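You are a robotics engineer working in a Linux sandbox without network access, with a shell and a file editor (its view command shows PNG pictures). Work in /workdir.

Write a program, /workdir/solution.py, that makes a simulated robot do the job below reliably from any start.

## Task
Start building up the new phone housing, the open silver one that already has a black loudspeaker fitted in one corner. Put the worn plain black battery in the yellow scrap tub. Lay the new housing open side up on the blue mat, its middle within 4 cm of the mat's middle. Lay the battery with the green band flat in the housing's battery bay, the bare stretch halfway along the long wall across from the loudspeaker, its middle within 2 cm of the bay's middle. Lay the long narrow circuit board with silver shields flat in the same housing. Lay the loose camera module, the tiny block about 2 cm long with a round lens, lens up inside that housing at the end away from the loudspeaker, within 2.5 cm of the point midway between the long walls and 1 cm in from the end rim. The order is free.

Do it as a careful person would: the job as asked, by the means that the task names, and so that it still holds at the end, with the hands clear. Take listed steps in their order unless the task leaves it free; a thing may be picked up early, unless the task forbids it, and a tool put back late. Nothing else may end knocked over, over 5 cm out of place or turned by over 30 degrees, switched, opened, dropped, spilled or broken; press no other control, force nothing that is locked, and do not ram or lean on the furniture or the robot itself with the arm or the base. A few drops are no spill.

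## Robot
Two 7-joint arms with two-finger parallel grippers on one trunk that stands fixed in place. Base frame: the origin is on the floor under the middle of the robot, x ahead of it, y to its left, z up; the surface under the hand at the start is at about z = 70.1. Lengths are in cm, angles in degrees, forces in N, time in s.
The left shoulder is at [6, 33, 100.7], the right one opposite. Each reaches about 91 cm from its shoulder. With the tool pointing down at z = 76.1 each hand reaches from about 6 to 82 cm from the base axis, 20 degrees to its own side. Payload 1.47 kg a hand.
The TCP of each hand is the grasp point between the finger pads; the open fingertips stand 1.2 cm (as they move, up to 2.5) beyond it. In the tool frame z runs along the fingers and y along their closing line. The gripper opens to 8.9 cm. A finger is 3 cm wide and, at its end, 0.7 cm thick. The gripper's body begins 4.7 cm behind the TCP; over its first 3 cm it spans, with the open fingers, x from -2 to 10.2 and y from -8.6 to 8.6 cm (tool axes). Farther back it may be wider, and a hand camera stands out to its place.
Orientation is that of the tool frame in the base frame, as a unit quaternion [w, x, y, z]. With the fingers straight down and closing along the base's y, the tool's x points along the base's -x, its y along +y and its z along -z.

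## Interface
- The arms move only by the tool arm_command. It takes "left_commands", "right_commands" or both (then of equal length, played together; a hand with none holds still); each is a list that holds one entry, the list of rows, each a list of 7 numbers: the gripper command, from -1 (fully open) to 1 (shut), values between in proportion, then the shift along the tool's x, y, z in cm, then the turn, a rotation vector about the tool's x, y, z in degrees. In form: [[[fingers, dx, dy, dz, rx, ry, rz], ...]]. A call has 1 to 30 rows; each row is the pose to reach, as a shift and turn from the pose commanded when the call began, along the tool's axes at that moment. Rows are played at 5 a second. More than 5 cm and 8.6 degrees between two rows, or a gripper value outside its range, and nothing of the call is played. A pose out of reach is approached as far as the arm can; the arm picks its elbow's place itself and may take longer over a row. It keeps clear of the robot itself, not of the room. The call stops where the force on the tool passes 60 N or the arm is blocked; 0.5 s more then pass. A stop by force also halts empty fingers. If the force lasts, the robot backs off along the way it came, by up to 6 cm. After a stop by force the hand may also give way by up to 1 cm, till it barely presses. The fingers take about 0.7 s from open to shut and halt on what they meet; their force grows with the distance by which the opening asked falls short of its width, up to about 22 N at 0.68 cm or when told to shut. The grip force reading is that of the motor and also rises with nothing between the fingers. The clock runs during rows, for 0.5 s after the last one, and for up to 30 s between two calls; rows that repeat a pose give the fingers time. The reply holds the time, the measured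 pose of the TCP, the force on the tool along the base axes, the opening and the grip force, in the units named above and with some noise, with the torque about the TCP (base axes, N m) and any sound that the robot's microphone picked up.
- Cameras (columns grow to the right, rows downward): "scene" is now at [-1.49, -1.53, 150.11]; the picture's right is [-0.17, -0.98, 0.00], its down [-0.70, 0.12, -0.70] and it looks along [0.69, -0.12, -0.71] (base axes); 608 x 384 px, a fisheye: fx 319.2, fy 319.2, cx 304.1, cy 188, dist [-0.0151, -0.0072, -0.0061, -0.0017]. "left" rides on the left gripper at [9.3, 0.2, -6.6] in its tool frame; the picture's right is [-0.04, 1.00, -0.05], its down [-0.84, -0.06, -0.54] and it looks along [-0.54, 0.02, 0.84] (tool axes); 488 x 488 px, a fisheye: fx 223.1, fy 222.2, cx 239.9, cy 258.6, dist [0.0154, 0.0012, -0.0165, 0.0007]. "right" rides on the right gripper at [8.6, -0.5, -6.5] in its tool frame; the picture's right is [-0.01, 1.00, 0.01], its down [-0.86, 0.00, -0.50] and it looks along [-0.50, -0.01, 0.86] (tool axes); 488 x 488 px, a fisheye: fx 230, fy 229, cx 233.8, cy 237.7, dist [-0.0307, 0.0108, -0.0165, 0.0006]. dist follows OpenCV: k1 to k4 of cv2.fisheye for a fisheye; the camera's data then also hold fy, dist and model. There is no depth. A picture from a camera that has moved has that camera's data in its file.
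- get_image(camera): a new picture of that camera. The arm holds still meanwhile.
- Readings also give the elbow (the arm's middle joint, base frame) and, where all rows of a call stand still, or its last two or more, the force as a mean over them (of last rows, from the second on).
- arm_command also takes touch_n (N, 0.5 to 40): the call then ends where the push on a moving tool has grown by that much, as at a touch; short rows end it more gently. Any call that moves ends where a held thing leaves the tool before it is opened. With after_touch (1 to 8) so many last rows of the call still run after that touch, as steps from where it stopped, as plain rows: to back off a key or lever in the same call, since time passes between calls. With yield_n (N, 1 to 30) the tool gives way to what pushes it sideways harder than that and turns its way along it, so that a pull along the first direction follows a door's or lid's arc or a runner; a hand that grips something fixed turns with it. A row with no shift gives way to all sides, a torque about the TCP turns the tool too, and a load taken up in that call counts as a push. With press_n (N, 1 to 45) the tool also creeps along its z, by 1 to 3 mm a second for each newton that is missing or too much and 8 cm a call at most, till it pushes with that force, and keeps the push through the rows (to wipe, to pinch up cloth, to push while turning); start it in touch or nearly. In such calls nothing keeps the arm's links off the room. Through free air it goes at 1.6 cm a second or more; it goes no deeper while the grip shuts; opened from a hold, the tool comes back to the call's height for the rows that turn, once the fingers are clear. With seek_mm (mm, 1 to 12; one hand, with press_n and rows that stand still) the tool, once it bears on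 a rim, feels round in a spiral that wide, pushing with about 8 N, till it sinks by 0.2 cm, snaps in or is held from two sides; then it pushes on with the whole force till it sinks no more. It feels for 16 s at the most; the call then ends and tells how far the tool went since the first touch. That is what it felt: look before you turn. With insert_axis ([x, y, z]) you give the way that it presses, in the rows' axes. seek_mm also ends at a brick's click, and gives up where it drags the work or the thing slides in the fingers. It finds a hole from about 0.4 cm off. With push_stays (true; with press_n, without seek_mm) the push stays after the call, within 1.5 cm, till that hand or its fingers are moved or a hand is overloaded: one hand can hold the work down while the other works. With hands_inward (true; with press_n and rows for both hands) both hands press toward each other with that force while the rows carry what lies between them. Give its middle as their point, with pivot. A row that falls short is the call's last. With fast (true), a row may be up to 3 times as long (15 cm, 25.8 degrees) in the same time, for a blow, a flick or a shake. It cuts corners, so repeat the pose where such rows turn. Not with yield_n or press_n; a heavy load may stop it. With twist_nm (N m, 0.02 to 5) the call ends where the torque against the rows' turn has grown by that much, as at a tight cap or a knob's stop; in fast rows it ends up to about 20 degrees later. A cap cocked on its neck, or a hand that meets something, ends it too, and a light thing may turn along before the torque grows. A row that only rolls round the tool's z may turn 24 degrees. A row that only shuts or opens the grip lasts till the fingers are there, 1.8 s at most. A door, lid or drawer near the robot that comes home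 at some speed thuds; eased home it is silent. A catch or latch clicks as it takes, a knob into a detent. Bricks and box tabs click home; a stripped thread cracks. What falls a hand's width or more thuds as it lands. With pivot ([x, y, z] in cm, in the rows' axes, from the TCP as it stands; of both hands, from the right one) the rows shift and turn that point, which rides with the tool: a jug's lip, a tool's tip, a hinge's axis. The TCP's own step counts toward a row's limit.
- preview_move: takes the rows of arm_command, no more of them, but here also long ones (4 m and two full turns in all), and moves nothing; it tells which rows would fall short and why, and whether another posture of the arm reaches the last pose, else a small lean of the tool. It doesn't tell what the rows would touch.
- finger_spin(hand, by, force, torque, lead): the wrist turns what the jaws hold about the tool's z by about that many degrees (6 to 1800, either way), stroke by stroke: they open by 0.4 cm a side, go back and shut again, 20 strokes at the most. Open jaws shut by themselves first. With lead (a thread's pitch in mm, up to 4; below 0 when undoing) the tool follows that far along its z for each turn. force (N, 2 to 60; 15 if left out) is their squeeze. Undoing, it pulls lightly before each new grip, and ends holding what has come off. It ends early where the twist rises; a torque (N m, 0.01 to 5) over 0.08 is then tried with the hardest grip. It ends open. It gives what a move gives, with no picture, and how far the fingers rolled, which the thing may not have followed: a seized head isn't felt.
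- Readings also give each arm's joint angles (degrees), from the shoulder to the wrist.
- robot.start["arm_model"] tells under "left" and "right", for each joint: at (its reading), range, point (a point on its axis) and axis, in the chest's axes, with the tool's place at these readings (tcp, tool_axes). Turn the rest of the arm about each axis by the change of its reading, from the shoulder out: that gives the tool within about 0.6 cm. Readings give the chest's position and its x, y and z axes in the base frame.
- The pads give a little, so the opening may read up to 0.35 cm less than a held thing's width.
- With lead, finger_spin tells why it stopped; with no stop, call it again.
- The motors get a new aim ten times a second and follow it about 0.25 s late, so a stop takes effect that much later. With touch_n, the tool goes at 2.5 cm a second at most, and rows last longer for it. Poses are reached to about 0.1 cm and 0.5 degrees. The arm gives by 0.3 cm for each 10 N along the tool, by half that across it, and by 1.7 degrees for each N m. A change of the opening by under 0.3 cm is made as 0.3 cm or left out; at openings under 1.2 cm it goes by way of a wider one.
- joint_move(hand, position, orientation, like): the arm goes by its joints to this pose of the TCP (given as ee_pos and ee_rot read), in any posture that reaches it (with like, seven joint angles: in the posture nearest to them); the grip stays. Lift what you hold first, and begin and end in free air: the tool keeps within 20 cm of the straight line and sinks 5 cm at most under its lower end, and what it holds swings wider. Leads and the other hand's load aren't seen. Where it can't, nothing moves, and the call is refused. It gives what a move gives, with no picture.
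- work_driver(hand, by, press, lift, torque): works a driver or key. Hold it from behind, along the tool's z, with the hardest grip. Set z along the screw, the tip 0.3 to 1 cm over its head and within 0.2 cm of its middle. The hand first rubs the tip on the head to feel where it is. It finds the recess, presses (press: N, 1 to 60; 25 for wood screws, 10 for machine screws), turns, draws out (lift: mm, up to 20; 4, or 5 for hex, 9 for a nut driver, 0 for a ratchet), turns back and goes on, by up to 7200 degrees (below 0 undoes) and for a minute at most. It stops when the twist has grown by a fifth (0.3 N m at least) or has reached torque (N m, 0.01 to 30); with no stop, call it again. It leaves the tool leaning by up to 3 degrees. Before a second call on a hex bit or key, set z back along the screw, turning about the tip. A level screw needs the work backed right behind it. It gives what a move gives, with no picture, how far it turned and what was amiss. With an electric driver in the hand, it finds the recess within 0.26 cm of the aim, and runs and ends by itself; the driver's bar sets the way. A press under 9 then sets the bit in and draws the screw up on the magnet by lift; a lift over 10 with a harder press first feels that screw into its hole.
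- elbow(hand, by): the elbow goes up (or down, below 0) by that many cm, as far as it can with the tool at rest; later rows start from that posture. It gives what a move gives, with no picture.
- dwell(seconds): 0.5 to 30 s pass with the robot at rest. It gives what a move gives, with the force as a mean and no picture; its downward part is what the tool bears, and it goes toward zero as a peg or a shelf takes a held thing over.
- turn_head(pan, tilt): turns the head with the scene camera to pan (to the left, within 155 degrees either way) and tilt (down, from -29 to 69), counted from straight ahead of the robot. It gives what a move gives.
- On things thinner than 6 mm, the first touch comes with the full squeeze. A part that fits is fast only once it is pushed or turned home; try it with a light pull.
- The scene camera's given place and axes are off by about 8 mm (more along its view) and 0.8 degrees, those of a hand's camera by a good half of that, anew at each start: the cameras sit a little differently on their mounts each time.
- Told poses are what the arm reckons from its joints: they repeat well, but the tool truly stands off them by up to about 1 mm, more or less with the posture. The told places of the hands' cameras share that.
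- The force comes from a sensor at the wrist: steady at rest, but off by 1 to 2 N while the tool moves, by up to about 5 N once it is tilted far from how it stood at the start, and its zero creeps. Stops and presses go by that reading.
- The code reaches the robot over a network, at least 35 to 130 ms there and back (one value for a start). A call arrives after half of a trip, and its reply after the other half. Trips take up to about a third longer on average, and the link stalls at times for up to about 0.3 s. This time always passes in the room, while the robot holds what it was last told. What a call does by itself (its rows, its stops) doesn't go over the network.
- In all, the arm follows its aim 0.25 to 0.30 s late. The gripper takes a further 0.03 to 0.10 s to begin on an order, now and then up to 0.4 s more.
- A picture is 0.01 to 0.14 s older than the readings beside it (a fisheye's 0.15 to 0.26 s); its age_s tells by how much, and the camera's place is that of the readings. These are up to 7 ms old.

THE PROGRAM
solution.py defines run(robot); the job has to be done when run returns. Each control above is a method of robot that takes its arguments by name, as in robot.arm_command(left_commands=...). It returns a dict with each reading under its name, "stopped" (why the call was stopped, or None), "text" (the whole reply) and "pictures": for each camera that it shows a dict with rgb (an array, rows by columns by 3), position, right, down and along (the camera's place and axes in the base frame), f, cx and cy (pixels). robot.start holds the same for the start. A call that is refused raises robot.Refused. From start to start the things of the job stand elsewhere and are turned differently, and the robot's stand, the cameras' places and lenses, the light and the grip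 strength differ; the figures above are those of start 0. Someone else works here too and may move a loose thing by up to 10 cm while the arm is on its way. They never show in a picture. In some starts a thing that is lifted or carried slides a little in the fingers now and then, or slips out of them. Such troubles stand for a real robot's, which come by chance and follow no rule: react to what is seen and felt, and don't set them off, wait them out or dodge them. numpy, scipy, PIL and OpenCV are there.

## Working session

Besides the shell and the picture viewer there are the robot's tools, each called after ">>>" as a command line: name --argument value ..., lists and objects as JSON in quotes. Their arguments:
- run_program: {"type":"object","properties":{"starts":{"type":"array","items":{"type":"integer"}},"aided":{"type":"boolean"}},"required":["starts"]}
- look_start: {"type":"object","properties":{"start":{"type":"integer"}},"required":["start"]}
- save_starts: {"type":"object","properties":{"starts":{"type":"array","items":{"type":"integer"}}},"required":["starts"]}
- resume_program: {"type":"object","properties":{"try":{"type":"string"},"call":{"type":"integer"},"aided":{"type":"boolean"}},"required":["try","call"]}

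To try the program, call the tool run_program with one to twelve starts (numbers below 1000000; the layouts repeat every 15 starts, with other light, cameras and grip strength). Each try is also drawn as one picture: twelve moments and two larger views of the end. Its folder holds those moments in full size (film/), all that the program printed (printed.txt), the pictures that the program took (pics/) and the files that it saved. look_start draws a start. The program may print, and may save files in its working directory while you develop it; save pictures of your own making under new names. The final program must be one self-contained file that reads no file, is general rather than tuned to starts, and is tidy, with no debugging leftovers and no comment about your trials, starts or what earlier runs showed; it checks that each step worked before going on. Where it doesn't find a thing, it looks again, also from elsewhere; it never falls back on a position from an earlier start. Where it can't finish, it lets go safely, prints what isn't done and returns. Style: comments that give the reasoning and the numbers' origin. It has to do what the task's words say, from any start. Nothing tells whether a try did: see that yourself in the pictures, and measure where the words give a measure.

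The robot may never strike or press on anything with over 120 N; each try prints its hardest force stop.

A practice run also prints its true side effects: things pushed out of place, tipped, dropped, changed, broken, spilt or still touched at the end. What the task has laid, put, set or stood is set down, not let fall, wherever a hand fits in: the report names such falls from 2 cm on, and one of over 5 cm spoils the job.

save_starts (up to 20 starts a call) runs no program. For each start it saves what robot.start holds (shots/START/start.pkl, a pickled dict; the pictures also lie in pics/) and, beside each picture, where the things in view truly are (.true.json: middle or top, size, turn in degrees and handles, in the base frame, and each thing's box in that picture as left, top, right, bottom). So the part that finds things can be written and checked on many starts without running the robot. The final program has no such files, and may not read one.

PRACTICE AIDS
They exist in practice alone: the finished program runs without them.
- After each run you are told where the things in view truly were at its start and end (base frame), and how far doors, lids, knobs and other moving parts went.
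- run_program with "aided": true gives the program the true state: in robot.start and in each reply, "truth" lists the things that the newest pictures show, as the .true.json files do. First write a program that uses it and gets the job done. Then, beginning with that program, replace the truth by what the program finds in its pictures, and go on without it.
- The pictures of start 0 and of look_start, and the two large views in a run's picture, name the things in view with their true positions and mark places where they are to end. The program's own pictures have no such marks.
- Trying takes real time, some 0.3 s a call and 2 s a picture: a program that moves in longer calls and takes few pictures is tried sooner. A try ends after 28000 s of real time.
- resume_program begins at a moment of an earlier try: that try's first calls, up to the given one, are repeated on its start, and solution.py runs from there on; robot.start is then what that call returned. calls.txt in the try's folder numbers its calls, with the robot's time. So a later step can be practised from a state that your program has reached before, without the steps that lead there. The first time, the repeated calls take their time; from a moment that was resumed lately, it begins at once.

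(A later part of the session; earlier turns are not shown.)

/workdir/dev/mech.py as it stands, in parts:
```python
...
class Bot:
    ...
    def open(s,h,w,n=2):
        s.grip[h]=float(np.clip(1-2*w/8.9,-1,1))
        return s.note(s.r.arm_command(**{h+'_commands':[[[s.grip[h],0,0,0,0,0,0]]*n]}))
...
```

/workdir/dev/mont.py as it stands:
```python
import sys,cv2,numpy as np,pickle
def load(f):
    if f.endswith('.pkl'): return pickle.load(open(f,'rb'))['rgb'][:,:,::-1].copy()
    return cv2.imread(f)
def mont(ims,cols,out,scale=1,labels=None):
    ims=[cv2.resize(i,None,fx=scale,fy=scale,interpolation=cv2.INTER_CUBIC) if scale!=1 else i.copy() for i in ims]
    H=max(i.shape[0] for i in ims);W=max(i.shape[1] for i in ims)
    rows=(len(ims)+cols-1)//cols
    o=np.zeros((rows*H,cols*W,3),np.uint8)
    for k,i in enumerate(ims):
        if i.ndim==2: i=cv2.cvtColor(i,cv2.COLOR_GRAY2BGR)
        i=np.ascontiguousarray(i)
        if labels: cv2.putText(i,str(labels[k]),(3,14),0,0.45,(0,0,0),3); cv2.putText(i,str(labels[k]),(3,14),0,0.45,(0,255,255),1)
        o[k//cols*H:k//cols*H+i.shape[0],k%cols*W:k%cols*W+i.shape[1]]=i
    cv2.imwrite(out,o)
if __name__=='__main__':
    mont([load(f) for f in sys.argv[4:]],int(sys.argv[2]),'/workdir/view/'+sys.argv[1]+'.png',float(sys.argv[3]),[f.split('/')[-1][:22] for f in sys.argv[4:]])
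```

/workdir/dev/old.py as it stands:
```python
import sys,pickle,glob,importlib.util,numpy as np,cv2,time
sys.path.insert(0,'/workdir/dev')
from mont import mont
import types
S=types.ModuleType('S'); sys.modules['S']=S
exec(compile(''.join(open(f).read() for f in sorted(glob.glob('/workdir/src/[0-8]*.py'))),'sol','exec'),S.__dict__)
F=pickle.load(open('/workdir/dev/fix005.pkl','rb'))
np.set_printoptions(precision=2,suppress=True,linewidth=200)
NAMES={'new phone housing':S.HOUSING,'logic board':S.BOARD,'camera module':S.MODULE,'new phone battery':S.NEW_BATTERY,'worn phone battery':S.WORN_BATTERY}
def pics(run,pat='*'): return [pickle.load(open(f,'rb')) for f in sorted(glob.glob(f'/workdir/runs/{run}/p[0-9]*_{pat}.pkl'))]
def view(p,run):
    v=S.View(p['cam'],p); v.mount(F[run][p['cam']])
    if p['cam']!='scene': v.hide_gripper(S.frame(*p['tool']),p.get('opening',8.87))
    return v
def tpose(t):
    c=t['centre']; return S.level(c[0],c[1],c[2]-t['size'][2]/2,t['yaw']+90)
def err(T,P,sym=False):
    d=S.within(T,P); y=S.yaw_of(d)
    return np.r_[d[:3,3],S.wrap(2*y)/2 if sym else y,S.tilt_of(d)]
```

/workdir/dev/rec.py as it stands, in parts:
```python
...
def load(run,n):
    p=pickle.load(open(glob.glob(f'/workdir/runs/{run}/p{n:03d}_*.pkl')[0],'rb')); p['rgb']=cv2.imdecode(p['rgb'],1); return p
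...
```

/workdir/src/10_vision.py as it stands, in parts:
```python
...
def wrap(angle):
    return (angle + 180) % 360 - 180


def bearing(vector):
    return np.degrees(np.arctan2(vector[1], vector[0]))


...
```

>>> run_program --starts '[0,3,6,7,12,13]' --aided true

```text
start 0: the program ran to its end; ended at 595 s after 395 calls; force stops 1, the hardest at 60 N; side effects: none; picture: runs/015_start0/film.png
truly, at the start (base frame, cm): worn phone battery middle [57.0, 2.7, 70.5], turned 107.0 degrees; scrap tub top [87.9, -29.2, 70.5], turned -76.0 degrees; new phone housing middle [46.5, 32.6, 73.5], turned -79.0 degrees; blue silicone mat middle [53.7, 14.6, 70.3], turned -87.0 degrees; new phone battery middle [83.0, -17.5, 70.2], turned -79.0 degrees; new housing battery bay top [45.6, 33.7, 73.3], turned -79.0 degrees; logic board middle [79.4, 20.0, 70.2], turned 125.0 degrees; camera module middle [65.5, 23.1, 70.6], turned 130.0 degrees; new housing bracket seat top [53.1, 34.2, 73.3], turned -79.0 degrees; tool case lid middle [47.7, 32.0, 73.0], turned to -0.0 degrees (shut 0.0, open 178.0); bamboo probe stick middle [51.5, 29.6, 70.8], turned 101.0 degrees; small red and white brush middle [51.7, 28.9, 70.9], turned 99.0 degrees; faceted silver screwdriver middle [48.6, 31.0, 71.1], turned -75.0 degrees; clear tool case middle [47.7, 32.1, 71.4], turned -81.0 degrees; cracked loudspeaker middle [41.7, 29.3, 73.4], turned -79.0 degrees; new loudspeaker middle [64.7, 30.4, 70.5], turned 3.0 degrees
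truly, at the end (base frame, cm): worn phone battery middle [88.0, -29.3, 70.7], turned 102.0 degrees; scrap tub top [87.9, -29.3, 70.5], turned -76.0 degrees; new phone housing middle [53.5, 14.6, 70.7], turned -12.0 degrees; blue silicone mat middle [53.7, 14.6, 70.3], turned -87.0 degrees; new phone battery middle [52.1, 13.8, 70.6], turned -13.0 degrees; new housing battery bay top [52.1, 14.2, 70.4], turned -12.0 degrees; logic board middle [55.5, 16.5, 70.7], turned -11.0 degrees; camera module middle [54.7, 19.4, 70.7], turned 78.0 degrees; new housing bracket seat top [54.6, 21.3, 70.4], turned -12.0 degrees; tool case lid middle [47.7, 32.0, 73.0], turned to -0.0 degrees (shut 0.0, open 178.0); ribbed driver swivel cap middle [44.0, 32.2, 71.2], turned to 0.2 degrees (shut 0.0, open 360.0); teal driver swivel cap middle [43.7, 30.9, 71.1], turned to 0.1 degrees (shut 0.0, open 360.0); faceted driver swivel cap middle [42.6, 29.3, 71.1], turned to 0.2 degrees (shut 0.0, open 360.0); clear tool case middle [47.7, 32.1, 71.4], turned -81.0 degrees; ribbed silver screwdriver middle [49.8, 34.4, 71.2], turned -70.0 degrees; faceted silver screwdriver middle [48.7, 30.9, 71.1], turned -75.0 degrees
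truly, parts that move: tool case lid turns from 0 (shut) to 178 (open) degrees: -0 at the start, -0 to -0 on the way, -0 at the end; blue ringed driver swivel cap turns from 0 (shut) to 360 (open) degrees: 0 at the start, 0 to 0 on the way, -0 at the end; tweezer leg turns from 0 (shut) to 3 (open) degrees: -0 at the start, -0 to -0 on the way, -0 at the end; faceted driver swivel cap turns from 0 (shut) to 360 (open) degrees: 0 at the start, 0 to 0.2 on the way, 0.2 at the end; black ringed driver swivel cap turns from 0 (shut) to 360 (open) degrees: -0 at the start, -0 to -0 on the way, -0 at the end; clear drawer slides from -42 (shut) to 130 (open) mm: 0 at the start, 0 to 0 on the way, 0 at the end; extractor rotor turns from 0 (shut) to 360 (open) degrees: -0 at the start, -0 to -0 on the way, -0 at the end; spray bottle trigger turns from 0 (shut) to 20 (open) degrees: -0 at the start, -0 to -0 on the way, -0 at the end
Trying again: the fingers didn't close on the circuit board
Trying again: the circuit board slipped out of the fingers
Trying again: the fingers didn't close on the circuit board
Trying again: the fingers didn't close on the circuit board
Done: all five parts were seen in their places.

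start 3: the program ran to its end; ended at 503 s after 326 calls; force stops 0; side effects: none; picture: runs/015_start3/film.png
truly, at the start (base frame, cm): worn phone battery middle [57.0, 1.7, 70.6], turned 88.0 degrees; scrap tub top [74.7, -20.2, 70.6], turned 23.0 degrees; new phone housing middle [49.2, 30.8, 73.6], turned -86.0 degrees; blue silicone mat middle [54.3, 13.9, 70.4], turned -92.0 degrees; new phone battery middle [78.1, 1.4, 70.4], turned -68.0 degrees; new housing battery bay top [48.5, 32.0, 73.4], turned -86.0 degrees; logic board middle [76.4, 8.6, 70.3], turned 122.0 degrees; new housing bracket seat top [55.9, 31.7, 73.4], turned -86.0 degrees; cracked loudspeaker middle [44.0, 28.1, 73.5], turned -86.0 degrees; new charging board middle [42.1, 31.3, 73.6], turned -86.0 degrees; tweezer leg middle [43.8, -7.1, 71.0], turned to -0.0 degrees (shut 0.0, open 3.0); brass screwdriver with a blue ring middle [51.7, -4.4, 71.2], turned -78.0 degrees; curved tweezers middle [44.7, -7.2, 70.7], turned -26.0 degrees; tool case lid middle [50.3, 30.1, 73.1], turned to -0.0 degrees (shut 0.0, open 178.0); faceted driver swivel cap middle [45.0, 28.0, 71.2], turned to 0.0 degrees (shut 0.0, open 360.0); faceted silver screwdriver middle [51.2, 29.0, 71.3], turned -81.0 degrees
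truly, at the end (base frame, cm): worn phone battery middle [74.7, -20.1, 70.8], turned 24.0 degrees; scrap tub top [74.7, -20.2, 70.6], turned 23.0 degrees; new phone housing middle [54.3, 14.0, 70.8], turned -17.0 degrees; blue silicone mat middle [54.3, 13.9, 70.4], turned -92.0 degrees; new phone battery middle [52.8, 13.3, 70.7], turned -18.0 degrees; new housing battery bay top [52.8, 13.8, 70.6], turned -17.0 degrees; logic board middle [56.3, 15.7, 70.8], turned -18.0 degrees; camera module middle [55.8, 18.7, 70.8], turned -108.0 degrees; new housing bracket seat top [55.9, 20.6, 70.6], turned -17.0 degrees; ribbed driver swivel cap middle [46.6, 30.8, 71.3], turned to -0.0 degrees (shut 0.0, open 360.0); faceted driver swivel cap middle [45.0, 28.0, 71.2], turned to 0.0 degrees (shut 0.0, open 360.0); teal driver swivel cap middle [46.2, 29.4, 71.3], turned to -0.0 degrees (shut 0.0, open 360.0); tool case lid middle [50.3, 30.1, 73.1], turned to -0.0 degrees (shut 0.0, open 178.0); clear tool case middle [50.3, 30.2, 71.5], turned -87.0 degrees; faceted silver screwdriver middle [51.2, 29.0, 71.3], turned -81.0 degrees; ribbed silver screwdriver middle [52.7, 32.2, 71.3], turned -76.0 degrees
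truly, parts that move: tweezer leg turns from 0 (shut) to 3 (open) degrees: -0 at the start, -0 to -0 on the way, -0 at the end; tool case lid turns from 0 (shut) to 178 (open) degrees: -0 at the start, -0 to -0 on the way, -0 at the end; faceted driver swivel cap turns from 0 (shut) to 360 (open) degrees: 0 at the start, 0 to 0 on the way, 0 at the end; black ringed driver swivel cap turns from 0 (shut) to 360 (open) degrees: -0 at the start, -0 to -0 on the way, -0 at the end; blue ringed driver swivel cap turns from 0 (shut) to 360 (open) degrees: 0 at the start, 0 to 0 on the way, 0 at the end; clear drawer slides from -42 (shut) to 130 (open) mm: 0 at the start, 0 to 0 on the way, 0 at the end; teal driver swivel cap turns from 0 (shut) to 360 (open) degrees: -0 at the start, -0 to -0 on the way, -0 at the end; ribbed driver swivel cap turns from 0 (shut) to 360 (open) degrees: -0 at the start, -0 to -0 on the way, -0 at the end
Trying again: the worn battery is no longer where it was seen
Trying again: the worn battery slipped out of the fingers
Trying again: the circuit board slipped out of the fingers
Done: all five parts were seen in their places.

start 6: the program ran to its end; ended at 400 s after 257 calls; force stops 0; side effects: none; picture: runs/015_start6/film.png
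truly, at the start (base frame, cm): worn phone battery middle [47.2, -12.7, 70.2], turned 91.0 degrees; scrap tub top [56.2, -38.3, 70.2], turned 60.0 degrees; new phone housing middle [42.2, 17.6, 73.2], turned -87.0 degrees; blue silicone mat middle [46.0, 0.0, 70.0], turned -99.0 degrees; new phone battery middle [68.3, -13.9, 69.9], turned -110.0 degrees; new housing battery bay top [41.6, 18.9, 73.0], turned -87.0 degrees; logic board middle [70.4, -3.2, 69.9], turned -119.0 degrees; camera module middle [59.4, 5.7, 70.3], turned -81.0 degrees; new housing bracket seat top [49.0, 18.4, 73.0], turned -87.0 degrees; tool case lid middle [43.4, 16.9, 72.7], turned to -0.0 degrees (shut 0.0, open 178.0); teal screwdriver middle [45.4, 17.6, 70.9], turned -78.0 degrees; clear tool case middle [43.4, 17.0, 71.1], turned -88.0 degrees; faceted silver screwdriver middle [44.2, 15.7, 70.8], turned -82.0 degrees; bamboo probe stick middle [46.8, 13.9, 70.5], turned 94.0 degrees; small red and white brush middle [47.0, 13.2, 70.6], turned 92.0 degrees; cracked loudspeaker middle [37.1, 15.0, 73.1], turned -87.0 degrees
truly, at the end (base frame, cm): worn phone battery middle [56.1, -38.3, 70.4], turned 59.0 degrees; scrap tub top [56.2, -38.3, 70.2], turned 60.0 degrees; new phone housing middle [46.1, 0.4, 70.4], turned -24.0 degrees; blue silicone mat middle [46.0, 0.0, 70.0], turned -99.0 degrees; new phone battery middle [44.4, 0.0, 70.3], turned -24.0 degrees; new housing battery bay top [44.6, 0.4, 70.1], turned -24.0 degrees; logic board middle [48.2, 1.8, 70.4], turned -24.0 degrees; camera module middle [48.1, 4.8, 70.4], turned -114.0 degrees; new housing bracket seat top [48.5, 6.8, 70.1], turned -24.0 degrees; tweezer leg middle [33.0, -19.6, 70.6], turned to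 -0.0 degrees (shut 0.0, open 3.0); curved tweezers middle [33.9, -19.8, 70.3], turned -33.0 degrees; blue ringed driver swivel cap middle [35.0, -18.4, 70.7], turned to 0.0 degrees (shut 0.0, open 360.0); tool case lid middle [43.4, 16.8, 72.7], turned to -0.0 degrees (shut 0.0, open 178.0); brass screwdriver with a blue ring middle [41.2, -17.9, 70.7], turned -85.0 degrees; ribbed driver swivel cap middle [39.8, 17.5, 70.9], turned to 0.1 degrees (shut 0.0, open 360.0); pale green cable tie middle [44.0, 27.6, 67.0], turned 129.0 degrees
truly, parts that move: tool case lid turns from 0 (shut) to 178 (open) degrees: -0 at the start, -0 to -0 on the way, -0 at the end; faceted driver swivel cap turns from 0 (shut) to 360 (open) degrees: 0 at the start, 0 to 0.2 on the way, 0.2 at the end; blue ringed driver swivel cap turns from 0 (shut) to 360 (open) degrees: 0 at the start, 0 to 0 on the way, 0 at the end; tweezer leg turns from 0 (shut) to 3 (open) degrees: -0 at the start, -0 to -0 on the way, -0 at the end; black ringed driver swivel cap turns from 0 (shut) to 360 (open) degrees: -0 at the start, -0 to -0 on the way, -0 at the end; clear drawer slides from -42 (shut) to 130 (open) mm: 0 at the start, 0 to 0 on the way, 0 at the end; ribbed driver swivel cap turns from 0 (shut) to 360 (open) degrees: 0.1 at the start, 0.1 to 0.1 on the way, 0.1 at the end; teal driver swivel cap turns from 0 (shut) to 360 (open) degrees: 0.1 at the start, 0.1 to 0.1 on the way, 0.1 at the end
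Done: all five parts were seen in their places.

start 7: the program ran to its end; ended at 2613 s after 1731 calls; force stops 0; side effects: none; picture: runs/015_start7/film.png
truly, at the start (base frame, cm): worn phone battery middle [55.0, 0.7, 70.8], turned 83.0 degrees; new phone housing middle [46.3, 28.8, 73.8], turned -77.0 degrees; blue silicone mat middle [52.2, 12.8, 70.6], turned -89.0 degrees; new phone battery middle [78.9, 4.2, 70.5], turned -93.0 degrees; new housing battery bay top [45.4, 29.9, 73.5], turned -77.0 degrees; logic board middle [77.9, 15.3, 70.5], turned 128.0 degrees; new housing bracket seat top [52.8, 30.6, 73.6], turned -77.0 degrees; tweezer leg middle [42.8, -8.7, 71.2], turned to -0.0 degrees (shut 0.0, open 3.0); curved tweezers middle [43.7, -8.8, 70.8], turned -23.0 degrees; brass screwdriver with a blue ring middle [50.6, -5.6, 71.3], turned -75.0 degrees; tool case lid middle [47.5, 28.3, 73.2], turned to -0.0 degrees (shut 0.0, open 178.0); new charging board middle [39.2, 28.2, 73.7], turned -77.0 degrees; cracked loudspeaker middle [41.6, 25.3, 73.7], turned -77.0 degrees; clear tool case middle [47.5, 28.4, 71.7], turned -79.0 degrees; faceted silver screwdriver middle [48.5, 27.2, 71.4], turned -73.0 degrees; small red and white brush middle [51.6, 25.2, 71.2], turned 102.0 degrees
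truly, at the end (base frame, cm): worn phone battery middle [52.1, 12.4, 70.8], turned 93.0 degrees; scrap tub top [78.2, -28.6, 70.7], turned 9.0 degrees; new phone housing middle [50.1, 12.7, 71.3], turned 0.0 degrees; blue silicone mat middle [52.2, 12.8, 70.6], turned -89.0 degrees; new phone battery middle [49.0, 11.8, 71.2], turned 180.0 degrees; new housing battery bay top [48.8, 12.1, 71.0], turned 0.0 degrees; logic board middle [51.6, 15.0, 71.3], turned 1.0 degrees; camera module middle [57.7, 19.2, 71.0], turned 61.0 degrees; new housing bracket seat top [49.7, 19.5, 71.0], turned 0.0 degrees; tool case lid middle [47.5, 28.3, 73.2], turned to -0.0 degrees (shut 0.0, open 178.0); ribbed driver swivel cap middle [43.8, 28.3, 71.4], turned to 0.0 degrees (shut 0.0, open 360.0); teal driver swivel cap middle [43.5, 27.0, 71.4], turned to -0.0 degrees (shut 0.0, open 360.0); faceted driver swivel cap middle [42.5, 25.4, 71.4], turned to -0.1 degrees (shut 0.0, open 360.0); ribbed silver screwdriver middle [49.6, 30.7, 71.5], turned -68.0 degrees; clear tool case middle [47.5, 28.3, 71.7], turned -79.0 degrees; teal screwdriver middle [49.4, 29.3, 71.4], turned -69.0 degrees
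truly, parts that move: tweezer leg turns from 0 (shut) to 3 (open) degrees: -0 at the start, -0 to -0 on the way, -0 at the end; tool case lid turns from 0 (shut) to 178 (open) degrees: -0 at the start, -0 to -0 on the way, -0 at the end; faceted driver swivel cap turns from 0 (shut) to 360 (open) degrees: 0 at the start, -0.1 to 0 on the way, -0.1 at the end; black ringed driver swivel cap turns from 0 (shut) to 360 (open) degrees: -0 at the start, -95.8 to -0 on the way, -60.1 at the end; clear drawer slides from -42 (shut) to 130 (open) mm: 0 at the start, 0 to 0 on the way, 0 at the end; blue ringed driver swivel cap turns from 0 (shut) to 360 (open) degrees: 0 at the start, 0 to 0 on the way, -0 at the end; extractor rotor turns from 0 (shut) to 360 (open) degrees: -0 at the start, -0 to -0 on the way, -0 at the end; ribbed driver swivel cap turns from 0 (shut) to 360 (open) degrees: -0 at the start, -0 to -0 on the way, 0 at the end
Trying again: the worn battery slipped out of the fingers
Trying again: the worn battery slipped out of the fingers
Trying again: the worn battery slipped out of the fingers
Trying again: the new housing slipped out of the fingers
Trying again: the fingers didn't close on the worn battery
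Trying again: the worn battery is no longer where it was seen
Trying again: the worn battery is no longer where it was seen
Trying again: the worn battery is no longer where it was seen
Trying again: the worn battery is no longer where it was seen
Trying again: the worn battery is no longer where it was seen
Trying again: the worn battery is no longer where it was seen
Trying again: the worn battery is no longer where it was seen
Trying again: the worn battery is no longer where it was seen
Trying again: the worn battery is no longer where it was seen
Trying again: the place for the camera module has moved
Trying again: the new housing slipped out of the fingers
Not done: putting the worn battery in the scrap tub (the worn battery isn't to be found)
Not done: laying the camera module in the housing (the camera module isn't to be found)

start 12: the program ran to its end; ended at 409 s after 277 calls; force stops 0; side effects: none; picture: runs/015_start12/film.png
truly, at the start (base frame, cm): worn phone battery middle [54.1, -9.3, 71.6], turned 104.0 degrees; scrap tub top [58.8, -33.9, 71.6], turned 80.0 degrees; new phone housing middle [48.1, 19.6, 74.6], turned -88.0 degrees; blue silicone mat middle [52.3, 3.2, 71.5], turned -97.0 degrees; new phone battery middle [66.0, -26.4, 71.4], turned -94.0 degrees; new housing battery bay top [47.5, 20.9, 74.4], turned -88.0 degrees; logic board middle [82.3, 2.5, 71.3], turned 97.0 degrees; camera module middle [65.6, 9.4, 71.8], turned 88.0 degrees; new housing bracket seat top [54.9, 20.3, 74.4], turned -88.0 degrees; yellow scrap tub middle [58.8, -33.9, 73.6], turned 80.0 degrees; brass screwdriver with a blue ring middle [48.2, -14.8, 72.2], turned -83.0 degrees; blue ringed driver swivel cap middle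 [42.0, -15.5, 72.2], turned to 0.0 degrees (shut 0.0, open 360.0); tweezer leg middle [40.1, -16.9, 72.0], turned to -0.0 degrees (shut 0.0, open 3.0); curved tweezers middle [41.0, -17.0, 71.7], turned -31.0 degrees; cable bracket middle [62.4, -11.1, 71.6], turned -85.0 degrees; cracked loudspeaker middle [42.9, 17.1, 74.5], turned -88.0 degrees
truly, at the end (base frame, cm): worn phone battery middle [58.9, -34.2, 71.8], turned 79.0 degrees; scrap tub top [58.7, -34.1, 71.7], turned 79.0 degrees; new phone housing middle [52.4, 3.3, 71.8], turned -22.0 degrees; blue silicone mat middle [52.4, 3.2, 71.5], turned -97.0 degrees; new phone battery middle [50.8, 2.7, 71.7], turned -22.0 degrees; new housing battery bay top [50.9, 3.3, 71.6], turned -22.0 degrees; logic board middle [54.6, 4.9, 71.8], turned -22.0 degrees; camera module middle [54.2, 7.9, 71.9], turned 68.0 degrees; new housing bracket seat top [54.5, 9.8, 71.6], turned -22.0 degrees; ribbed driver swivel cap middle [45.6, 19.7, 72.3], turned to 0.1 degrees (shut 0.0, open 360.0); tweezer leg middle [40.1, -16.9, 72.0], turned to -0.0 degrees (shut 0.0, open 3.0); curved tweezers middle [41.0, -17.0, 71.7], turned -31.0 degrees; tool case lid middle [49.3, 18.9, 74.1], turned to -0.0 degrees (shut 0.0, open 178.0); teal driver swivel cap middle [45.1, 18.4, 72.3], turned to 0.1 degrees (shut 0.0, open 360.0); faceted driver swivel cap middle [43.8, 17.0, 72.2], turned to 0.1 degrees (shut 0.0, open 360.0); pale green cable tie middle [49.2, 30.7, 68.5], turned 131.0 degrees
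truly, parts that move: blue ringed driver swivel cap turns from 0 (shut) to 360 (open) degrees: 0 at the start, 0 to 2 on the way, 2 at the end; tweezer leg turns from 0 (shut) to 3 (open) degrees: -0 at the start, -0 to -0 on the way, -0 at the end; tool case lid turns from 0 (shut) to 178 (open) degrees: -0 at the start, -0 to -0 on the way, -0 at the end; faceted driver swivel cap turns from 0 (shut) to 360 (open) degrees: 0 at the start, 0 to 0.1 on the way, 0.1 at the end; black ringed driver swivel cap turns from 0 (shut) to 360 (open) degrees: -0 at the start, -0 to -0 on the way, -0 at the end; clear drawer slides from -42 (shut) to 130 (open) mm: 0 at the start, 0 to 0 on the way, 0 at the end; teal driver swivel cap turns from 0 (shut) to 360 (open) degrees: 0.1 at the start, 0.1 to 0.1 on the way, 0.1 at the end; ribbed driver swivel cap turns from 0 (shut) to 360 (open) degrees: 0.1 at the start, 0.1 to 0.1 on the way, 0.1 at the end
Trying again: the worn battery slipped out of the fingers
Done: all five parts were seen in their places.

start 13: the program ran to its end; ended at 366 s after 251 calls; force stops 0; side effects: none; picture: runs/015_start13/film.png
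truly, at the start (base frame, cm): worn phone battery middle [50.8, -4.7, 70.4], turned -108.0 degrees; scrap tub top [59.9, -41.2, 70.3], turned 81.0 degrees; new phone housing middle [45.1, 23.6, 73.4], turned -88.0 degrees; blue silicone mat middle [49.4, 7.2, 70.2], turned -97.0 degrees; new phone battery middle [61.5, -24.0, 70.1], turned -84.0 degrees; new housing battery bay top [44.5, 24.9, 73.2], turned -88.0 degrees; logic board middle [74.3, 6.9, 70.1], turned 109.0 degrees; camera module middle [62.3, 14.3, 70.5], turned 98.0 degrees; new housing bracket seat top [51.9, 24.2, 73.2], turned -88.0 degrees; cable bracket middle [59.4, -7.1, 70.3], turned -85.0 degrees; alcohol damper pot middle [76.0, -14.0, 71.5], turned -69.0 degrees; tool case lid middle [46.3, 22.9, 72.9], turned to -0.0 degrees (shut 0.0, open 178.0); cracked loudspeaker middle [39.9, 21.1, 73.3], turned -88.0 degrees; new charging board middle [38.1, 24.4, 73.3], turned -88.0 degrees; brass screwdriver with a blue ring middle [45.2, -10.8, 70.9], turned -83.0 degrees; teal screwdriver middle [48.3, 23.6, 71.1], turned -79.0 degrees
truly, at the end (base frame, cm): worn phone battery middle [59.7, -41.4, 70.5], turned -99.0 degrees; scrap tub top [59.9, -41.3, 70.3], turned 81.0 degrees; new phone housing middle [49.3, 6.9, 70.6], turned -23.0 degrees; blue silicone mat middle [49.4, 7.2, 70.2], turned -97.0 degrees; new phone battery middle [47.8, 6.1, 70.5], turned -22.0 degrees; new housing battery bay top [47.8, 6.9, 70.3], turned -23.0 degrees; logic board middle [51.5, 8.5, 70.6], turned -23.0 degrees; camera module middle [51.2, 11.5, 70.6], turned 67.0 degrees; new housing bracket seat top [51.5, 13.4, 70.3], turned -23.0 degrees; ribbed driver swivel cap middle [42.6, 23.7, 71.1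], turned to 0.0 degrees (shut 0.0, open 360.0); tool case lid middle [46.3, 22.9, 72.9], turned to -0.0 degrees (shut 0.0, open 178.0); teal driver swivel cap middle [42.1, 22.4, 71.0], turned to -0.0 degrees (shut 0.0, open 360.0); faceted driver swivel cap middle [40.8, 21.0, 71.0], turned to 0.0 degrees (shut 0.0, open 360.0); ribbed silver screwdriver middle [48.7, 24.9, 71.1], turned -79.0 degrees; clear tool case middle [46.3, 23.0, 71.3], turned -89.0 degrees; teal screwdriver middle [48.3, 23.5, 71.1], turned -79.0 degrees
truly, parts that move: tool case lid turns from 0 (shut) to 178 (open) degrees: -0 at the start, -0 to -0 on the way, -0 at the end; teal driver swivel cap turns from 0 (shut) to 360 (open) degrees: -0 at the start, -0 to -0 on the way, -0 at the end; faceted driver swivel cap turns from 0 (shut) to 360 (open) degrees: 0 at the start, 0 to 0 on the way, 0 at the end; tweezer leg turns from 0 (shut) to 3 (open) degrees: -0 at the start, -0 to -0 on the way, -0 at the end; blue ringed driver swivel cap turns from 0 (shut) to 360 (open) degrees: 0 at the start, 0 to 0 on the way, 0 at the end; black ringed driver swivel cap turns from 0 (shut) to 360 (open) degrees: -0 at the start, -0 to -0 on the way, -0 at the end; clear drawer slides from -42 (shut) to 130 (open) mm: 0 at the start, 0 to 0 on the way, 0 at the end; desk lamp switch slides from 0 (shut) to 2 (open) mm: -0 at the start, -0 to -0 on the way, -0 at the end
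Done: all five parts were seen in their places.
```

```bash
cd /workdir; sed 's/ el \[.*//' runs/015_start7/log.txt | awk '$1>=70 && $1<=260' | grep 'locate\|PRINT\|> pick\|left the tool\|survey\|settle\|fit worn battery .* 6 ->\|inhand' | head -40 | cut -c1-150; sed 's/ el \[.*//' runs/015_start0/log.txt | grep -B4 -A4 '60 N\|force' | head -30 | cut -c1-190
```

```text
 75 121.6 = locate  worn battery -> <54.98 0.71 70.51 y172.9 t6.4> (1.8s) ERR [ 0.02 -0.01 -0.14] yaw -0.1 truetilt 0
 78 124.5 > pick  worn battery <54.98 0.71 70.51 y172.9 t0.0> left G(0,0,0,4.2) <0.00 0.00 2.38 y180.0 t0.0>
 90 141.2    ! stopped in row 4 (left hand): the held thing left the tool; the commanded pose is now the measured one
 90 141.2 PRINT Trying again: the worn battery slipped out of the fingers
106 166.3 = locate  worn battery -> <54.90 1.47 70.46 y173.2 t5.3> (0.5s) ERR [-0.    0.03 -0.19] yaw 0.2 truetilt 0
109 169.3 > pick  worn battery <54.90 1.47 70.46 y173.2 t0.0> left G(-2.8,0,0,4.2) <-2.80 0.00 2.38 y180.0 t0.0>
141 215.0 = locate  worn battery -> <51.97 12.75 70.55 y-179.8 t5.8> (0.2s) ERR [ 0.03  0.05 -0.1 ] yaw 0.2 truetilt 0
144 217.7 > pick  worn battery <51.97 12.75 70.55 y-179.8 t0.0> left G(0,0,0,4.2) <0.00 0.00 2.38 y180.0 t0.0>
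176 263.1 = locate  worn battery -> <51.99 12.72 70.54 y-179.9 t5.5> (0.2s) ERR [ 0.01 -0.02 -0.11] yaw 0.1 truetilt 0
179 265.8 > pick  worn battery <51.99 12.72 70.54 y-179.9 t0.0> left G(-2.8,0,0,4.2) <-2.80 0.00 2.38 y180.0 t0.0>
210 310.6 = locate  worn battery -> <51.92 12.73 70.55 y-180.0 t6.1> (0.2s) ERR [ 0.08  0.07 -0.1 ] yaw 0.0 truetilt 0
213 314.0 > pick  worn battery <51.92 12.73 70.55 y-180.0 t0.0> left G(2.8,0,0,4.2) <2.80 0.00 2.38 y180.0 t0.0>
244 360.8 = locate  worn battery -> <51.94 12.76 70.54 y-179.9 t5.5> (0.2s) ERR [ 0.06  0.04 -0.11] yaw 0.1 truetilt 0
247 363.5 > pick  worn battery <51.94 12.76 70.54 y-179.9 t0.0> left G(-4.3,0,0,4.2) <-4.30 0.00 2.38 y180.0 t0.0>
200 307.7       . arm_c l [81.98 22.75 73.19] o 2.58 F [0.2 0.4 0.6] M [0.01 0.04 0.  ]
200 307.7 = feel left <81.97 22.79 72.93 y35.1 t20.0> -> 0.26 (0.0s) 
201 308.5       . arm_c l [81.93 22.75 73.16] o 2.58 F [-0.5  0.2  4.7] M [0.09 0.12 0.02]
202 309.4       . arm_c l [82.05 22.73 73.22] o 1.53 F [0.  0.  0.5] M [-0.03  0.03  0.  ]
202 309.4    ! stops so far: 1, the hardest at 60 N | stopped in row 1 (left hand): the force on the tool passed its limit at 60 N (the readings are from after the stop); the commanded pose 
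203 310.5    ! stops so far: 1, the hardest at 60 N
204 310.5 > carry  <55.35 16.47 70.39 y77.6 t0.0> 73.78
205 312.8       . arm_c l [82.08 22.72 76.7 ] o 0.85 F [ 0.5  0.1 -0.7] M [0.   0.03 0.01]
205 312.8    ! stops so far: 1, the hardest at 60 N
206 317.4       . arm_c l [55.46 12.62 76.61] o 0.85 F [ 1.4 -0.3 -0.2] M [ 0.03  0.2  -0.07]
206 317.4    ! stops so far: 1, the hardest at 60 N
206 317.4 PRINT Trying again: the circuit board slipped out of the fingers
207 318.6       . arm_c l [55.43 12.62 79.68] o 0.85 F [ 0.9  0.1 -0.4] M [-0.04  0.12 -0.04]
207 318.6    ! stops so far: 1, the hardest at 60 N
208 321.8       . arm_c l [48.95 16.3  78.87] o 8.87 F [ 0.6  0.4 -1.1] M [-0.08  0.06 -0.03]
208 321.8    ! stops so far: 1, the hardest at 60 N
209 322.8    ! stops so far: 1, the hardest at 60 N
211 323.9       . arm_c l [42.38 18.91 78.96] o 8.87 F [ 0.4  0.1 -0.9] M [-0.02  0.05 -0.02]
211 323.9    ! stops so far: 1, the hardest at 60 N
212 325.0    ! stops so far: 1, the hardest at 60 N
213 325.0    fit new housing/o [v48 v49] 3 -> [0.96 <53.49 14.56 70.22 y77.6 t0.0>] moved 0.02 ERR [-0.04  0.   -0.13] yaw -0.4 truetilt 0
213 325.0    fit new housing/o [v48 v49] 4 -> [0.96 <53.49 14.57 70.24 y77.6 t0.0>] moved 0.02 ERR [-0.03 -0.   -0.11] yaw -0.4 truetilt 0
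213 325.0    fit new housing/o [v48 v49] 6 -> [0.96 <53.49 14.54 70.23 y77.6 t1.0>] moved 0.02 ERR [-0.06 -0.   -0.12] yaw -0.4 truetilt 0
213 325.0 = locate  new housing -> <53.49 14.56 70.22 y77.6 t0.0> (0.3s) ERR [-0.04  0.   -0.13] yaw -0.4 truetilt 0
213 325.0 = lies_right  new housing <53.49 14.56 70.22 y77.6 t0.0> -> True (0.0s) 
213 325.0    fit circuit board/o [v48 v49] 3 -> [0.50 <56.32 16.52 70.33 y77.6 t0.0>] moved 0.93 ERR [ 21.   -10.59   0.28] yaw 42.6 truetilt 0
213 325.0    fit circuit board [v48 v49] 3 -> [0.05 <55.83 16.68 70.33 y73.3 t0.0>] moved 0.52 ERR [ 21.32 -11.     0.28] yaw 38.3 truetilt 0
214 329.2       . arm_c l [48.31 18.85 87.08] o 8.87 F [ 0.1  0.  -0.3] M [0. 0. 0.]
214 329.2    ! stops so far: 1, the hardest at 60 N
215 330.3    ! stops so far: 1, the hardest at 60 N
```

```bash
cd /workdir/dev && cat > t10.py <<'EOF'
from old import *
import json
def things(n):
    T={}
    for f in glob.glob(f'/workdir/shots/{n}/pics/*.true.json')+glob.glob(f'/workdir/shots/{n}/*.true.json'):
        d=json.load(open(f)); d=d if isinstance(d,list) else d.get('things',d)
        for t in d: T[t['name']]=t
    return T
if __name__=='__main__':
  for n in sorted((int(d.split('/')[-1]) for d in glob.glob('/workdir/shots/*')),key=lambda n:(n%15,n)):
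    T=things(n); t=T.get('scrap tub'); s=''
    if t:
        d=np.array(t['top'][:2])-[6,-33]; s='tub r%.0f rel%.0f w%.1f'%(np.hypot(*d),S.wrap(2*(t['yaw']+90-S.bearing(d)))/2,t['size'][0])
    for k in ('new phone battery','logic board'):
        t=T.get(k)
        if t:
            s+=' | '+k[:3]
            for y in (33,-33):
                d=np.array(t['centre'][:2])-[6,y]; s+=' r%.0f/%.0f'%(np.hypot(*d),S.wrap(2*(t['yaw']+90-S.bearing(d)))/2)
    print(n%15,n,s)
EOF
python3 t10.py
```

```text
0 0 tub r82 rel11 w7.6 | new r92/44 r79/-0 | log r75/45 r91/-1
0 15 tub r82 rel11 w7.6 | new r92/44 r79/-0 | log r75/45 r91/-1
0 30 tub r82 rel11 w7.6 | new r92/44 r79/-0 | log r75/45 r91/-1
1 1 tub r62 rel47 w7.8 | new r81/31 r67/-21 | log r71/-64 r78/64
1 16 tub r62 rel47 w7.8 | new r81/31 r67/-21 | log r71/-64 r78/64
2 2 tub r61 rel12 w7.6 | new r72/14 r77/-39 | log r68/-6 r79/-58
2 17 tub r61 rel12 w7.6 | new r72/14 r77/-39 | log r68/-6 r79/-58
3 3 tub r70 rel-78 w7.4 | new r79/46 r80/-4 | log r75/51 r82/1
3 18 tub r70 rel-78 w7.4 | new r79/46 r80/-4 | log r75/51 r82/1
4 4 tub r63 rel-9 w7.4 | new r81/20 r71/-30 | log r74/-22 r74/-75
4 19 tub r63 rel-9 w7.4 | new r81/20 r71/-30 | log r74/-22 r74/-75
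5 5 tub r59 rel-5 w8.2 | new r78/37 r78/-13 | log r80/5 r84/-43
5 20 tub r59 rel-5 w8.2 | new r78/37 r78/-13 | log r80/5 r84/-43
5 35 tub r59 rel-5 w8.2 | new r78/37 r78/-13 | log r80/5 r84/-43
5 50 tub r59 rel-5 w8.2 | new r78/37 r78/-13 | log r80/5 r84/-43
5 65 tub r59 rel-5 w8.2 | new r78/37 r78/-13 | log r80/5 r84/-43
6 6 tub r50 rel-24 w8.2 | new r78/17 r65/-37 | log r74/0 r71/-54
6 21 tub r50 rel-24 w8.2 | new r78/17 r65/-37 | log r74/0 r71/-54
7 7  | new r78/19 r82/-30 | log r74/52 r87/4
7 22 tub r72 rel-84 w7.4 | new r78/19 r82/-30 | log r74/52 r87/4
7 37 tub r72 rel-84 w7.4 | new r78/19 r82/-30 | log r74/52 r87/4
7 52 tub r72 rel-84 w7.4 | new r78/19 r82/-30 | log r74/52 r87/4
7 67 tub r72 rel-84 w7.4 | new r78/19 r82/-30 | log r74/52 r87/4
8 8 tub r58 rel42 w7.6 | new r89/54 r84/9 | log r68/-5 r66/-64
8 23 tub r58 rel42 w7.6 | new r89/54 r84/9 | log r68/-5 r66/-64
9 9 tub r62 rel54 w8.3 | new r71/28 r73/-26 | log r70/33 r78/-20
9 24 tub r62 rel54 w8.3 | new r71/28 r73/-26 | log r70/33 r78/-20
9 39 tub r62 rel54 w8.3 | new r71/28 r73/-26 | log r70/33 r78/-20
9 54 tub r62 rel54 w8.3 | new r71/28 r73/-26 | log r70/33 r78/-20
9 69 tub r62 rel54 w8.3 | new r71/28 r73/-26 | log r70/33 r78/-20
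10 10 tub r68 rel-22 w8.1 | new r81/37 r75/-12 | log r77/-18 r78/-69
10 25 tub r68 rel-22 w8.1 | new r81/37 r75/-12 | log r77/-18 r78/-69
11 11 tub r59 rel-86 w8.2 | new r75/52 r78/1 | log r77/78 r73/26
11 26 tub r59 rel-86 w8.2 | new r75/52 r78/1 | log r77/78 r73/26
12 12 tub r53 rel-9 w7.4 | new r84/41 r60/-10 | log r82/29 r84/-18
12 27 tub r53 rel-9 w7.4 | new r84/41 r60/-10 | log r82/29 r84/-18
13 13 tub r55 rel-0 w7.4 | new r80/52 r56/-3 | log r73/40 r79/-11
13 28 tub r55 rel-0 w7.4 | new r80/52 r56/-3 | log r73/40 r79/-11
14 14 tub r57 rel88 w7.3 | new r79/47 r68/-5 | log r71/-56 r69/68
14 29 tub r57 rel88 w7.3 | new r79/47 r68/-5 | log r71/-56 r69/68
```

```bash
cd /workdir && sed 's/ el \[.*//' runs/015_start0/log.txt | grep -v 'stops so far' | awk '$1>=168 && $1<=345' | grep -A9 '> pick' | grep -v 'fit\|^--' | cut -c1-135 | awk '/> pick/{n=0} {n++} n==1 || n>4'; sed 's/ el \[.*//' runs/015_start0/log.txt | grep 'locate  circ\|PRINT\|lies_right.*True local' | cut -c1-135
```

```text
172 267.8 > pick  circuit board <79.38 20.04 70.02 y-145.2 t0.0> left G(0.3,-0.87,0,1.75) <-0.14 -0.87 2.74 y180.0 t10.0>
177 277.2       . arm_c l [78.99 20.77 73.04] o 2.58 F [0.  0.3 0.6] M [0.01 0.07 0.  ]
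178 278.8       . arm_c l [79.03 20.84 73.04] o 2.58 F [-0.2 -0.1  0.6] M [0.03 0.06 0.01]
178 278.8 = feel left <79.00 20.84 72.75 y34.8 t10.0> -> 0.29 (0.0s) 
179 279.6       . arm_c l [79.07 20.82 73.  ] o 2.58 F [-0.8  0.3  5.2] M [0.05 0.17 0.01]
194 295.9 > pick  circuit board <79.47 19.97 70.06 y-144.9 t0.0> left G(-3.5,-0.87,0,1.75) <-3.67 -0.87 2.88 y180.0 t20.0>
199 306.3       . arm_c l [81.98 22.76 73.19] o 2.58 F [0.3 0.3 0.3] M [ 0.    0.01 -0.01]
200 307.7       . arm_c l [81.98 22.75 73.19] o 2.58 F [0.2 0.4 0.6] M [0.01 0.04 0.  ]
200 307.7 = feel left <81.97 22.79 72.93 y35.1 t20.0> -> 0.26 (0.0s) 
201 308.5       . arm_c l [81.93 22.75 73.16] o 2.58 F [-0.5  0.2  4.7] M [0.09 0.12 0.02]
273 420.1 > pick  circuit board <79.52 19.88 70.02 y-145.1 t0.0> left G(1.7,-0.87,0,1.75) <1.26 -0.87 2.74 y180.0 t10.0>
278 430.4       . arm_c l [78.02 19.87 73.07] o 2.58 F [ 0.6  0.2 -0.1] M [-0.03  0.07  0.01]
279 431.8       . arm_c l [78.   19.85 73.07] o 2.58 F [0.3 0.2 0.8] M [-0.02  0.09  0.01]
279 431.8 = feel left <77.99 19.87 72.74 y34.9 t10.0> -> 0.33 (0.0s) 
280 432.6       . arm_c l [78.11 19.81 72.99] o 2.58 F [-0.5  0.3  5.4] M [0.03 0.23 0.03]
298 454.0 > pick  circuit board <79.79 19.52 70.02 y-145.7 t0.0> left G(5.1,0,0,3.5) <5.10 0.00 2.45 y180.0 t0.0>
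303 465.6       . arm_c l [75.64 16.6  72.44] o 4.32 F [0.9 0.7 0.1] M [-0.08  0.1   0.  ]
304 467.0       . arm_c l [75.63 16.58 72.44] o 4.32 F [0.4 0.6 0.2] M [-0.06  0.1   0.01]
304 467.0 = feel left <75.58 16.64 72.39 y34.3 t0.0> -> 0.05 (0.0s) 
305 467.8       . arm_c l [75.67 16.52 72.43] o 4.39 F [-2.   1.1  6.2] M [-0.03  0.25  0.02]
320 484.4 > pick  circuit board <80.13 19.42 70.01 y-145.0 t0.0> left G(0.3,-0.87,0,1.75) <-0.01 -0.87 2.82 y180.0 t15.0>
325 494.4       . arm_c l [79.67 20.12 72.87] o 2.58 F [0.1 0.3 0.4] M [-0.06  0.04  0.  ]
326 495.7       . arm_c l [79.67 20.11 72.87] o 2.58 F [0.2 0.4 0.4] M [-0.05  0.05 -0.01]
326 495.7 = feel left <79.64 20.14 72.81 y35.0 t15.0> -> 0.06 (0.0s) 
327 496.5       . arm_c l [79.72 20.07 72.87] o 2.65 F [-2.8  0.8  6. ] M [-0.02  0.17 -0.02]
166 255.0 = lies_right camera module True local <4.96 -0.17 0.27 y90.4 t0.0> true <4.94 -0.18 0.05 y90.0 t0.0> 0
172 267.8 = locate  circuit board -> <79.38 20.04 70.02 y-145.2 t0.0> (5.6s) ERR [-0.   -0.05 -0.03] yaw -0.2 truetilt 0
181 282.8 PRINT Trying again: the fingers didn't close on the circuit board
194 295.9 = locate  circuit board -> <79.47 19.97 70.06 y-144.9 t0.0> (0.4s) ERR [0.05 0.01 0.01] yaw 0.1 truetilt 0
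206 317.4 PRINT Trying again: the circuit board slipped out of the fingers
273 420.1 = locate  circuit board -> <79.52 19.88 70.02 y-145.1 t0.0> (18.0s) ERR [ 0.08 -0.03 -0.03] yaw -0.1 truetilt 0
282 435.8 PRINT Trying again: the fingers didn't close on the circuit board
295 449.8 = locate  circuit board -> <79.79 19.52 70.02 y-145.7 t0.0> (0.4s) ERR [ 0.   -0.02 -0.03] yaw 0.3 truetilt 0
307 471.2 PRINT Trying again: the fingers didn't close on the circuit board
320 484.4 = locate  circuit board -> <80.13 19.42 70.01 y-145.0 t0.0> (0.4s) ERR [ 0.05 -0.06 -0.04] yaw -0.0 truetilt 0
345 519.0 = locate  circuit board -> <55.44 16.55 70.49 y78.7 t0.0> (0.3s) ERR [ 0.04  0.06 -0.06] yaw -0.3 truetilt 5
345 519.0 = lies_right circuit board True local <2.34 -1.50 0.28 y1.1 t0.0> true <2.27 -1.56 0.20 y1.0 t0.0> 5
380 572.1 = lies_right new battery True local <-1.06 1.29 0.03 y-0.4 t0.0> true <-1.07 1.20 0.10 y-1.0 t0.0> 0
394 591.1 = lies_right camera module True local <4.94 -0.17 0.30 y91.0 t0.0> true <4.94 -0.18 0.05 y90.0 t0.0> 0
394 591.1 = locate  circuit board -> <55.42 16.54 70.50 y78.7 t0.0> (0.4s) ERR [ 0.02  0.09 -0.05] yaw -0.3 truetilt 5
394 591.1 = lies_right circuit board True local <2.33 -1.49 0.31 y1.0 t0.0> true <2.27 -1.56 0.20 y1.0 t0.0> 5
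394 591.1 = lies_right new battery True local <-1.05 1.31 0.03 y-0.4 t0.0> true <-1.07 1.20 0.10 y-1.0 t0.0> 0
395 594.9 PRINT Done: all five parts were seen in their places.
```

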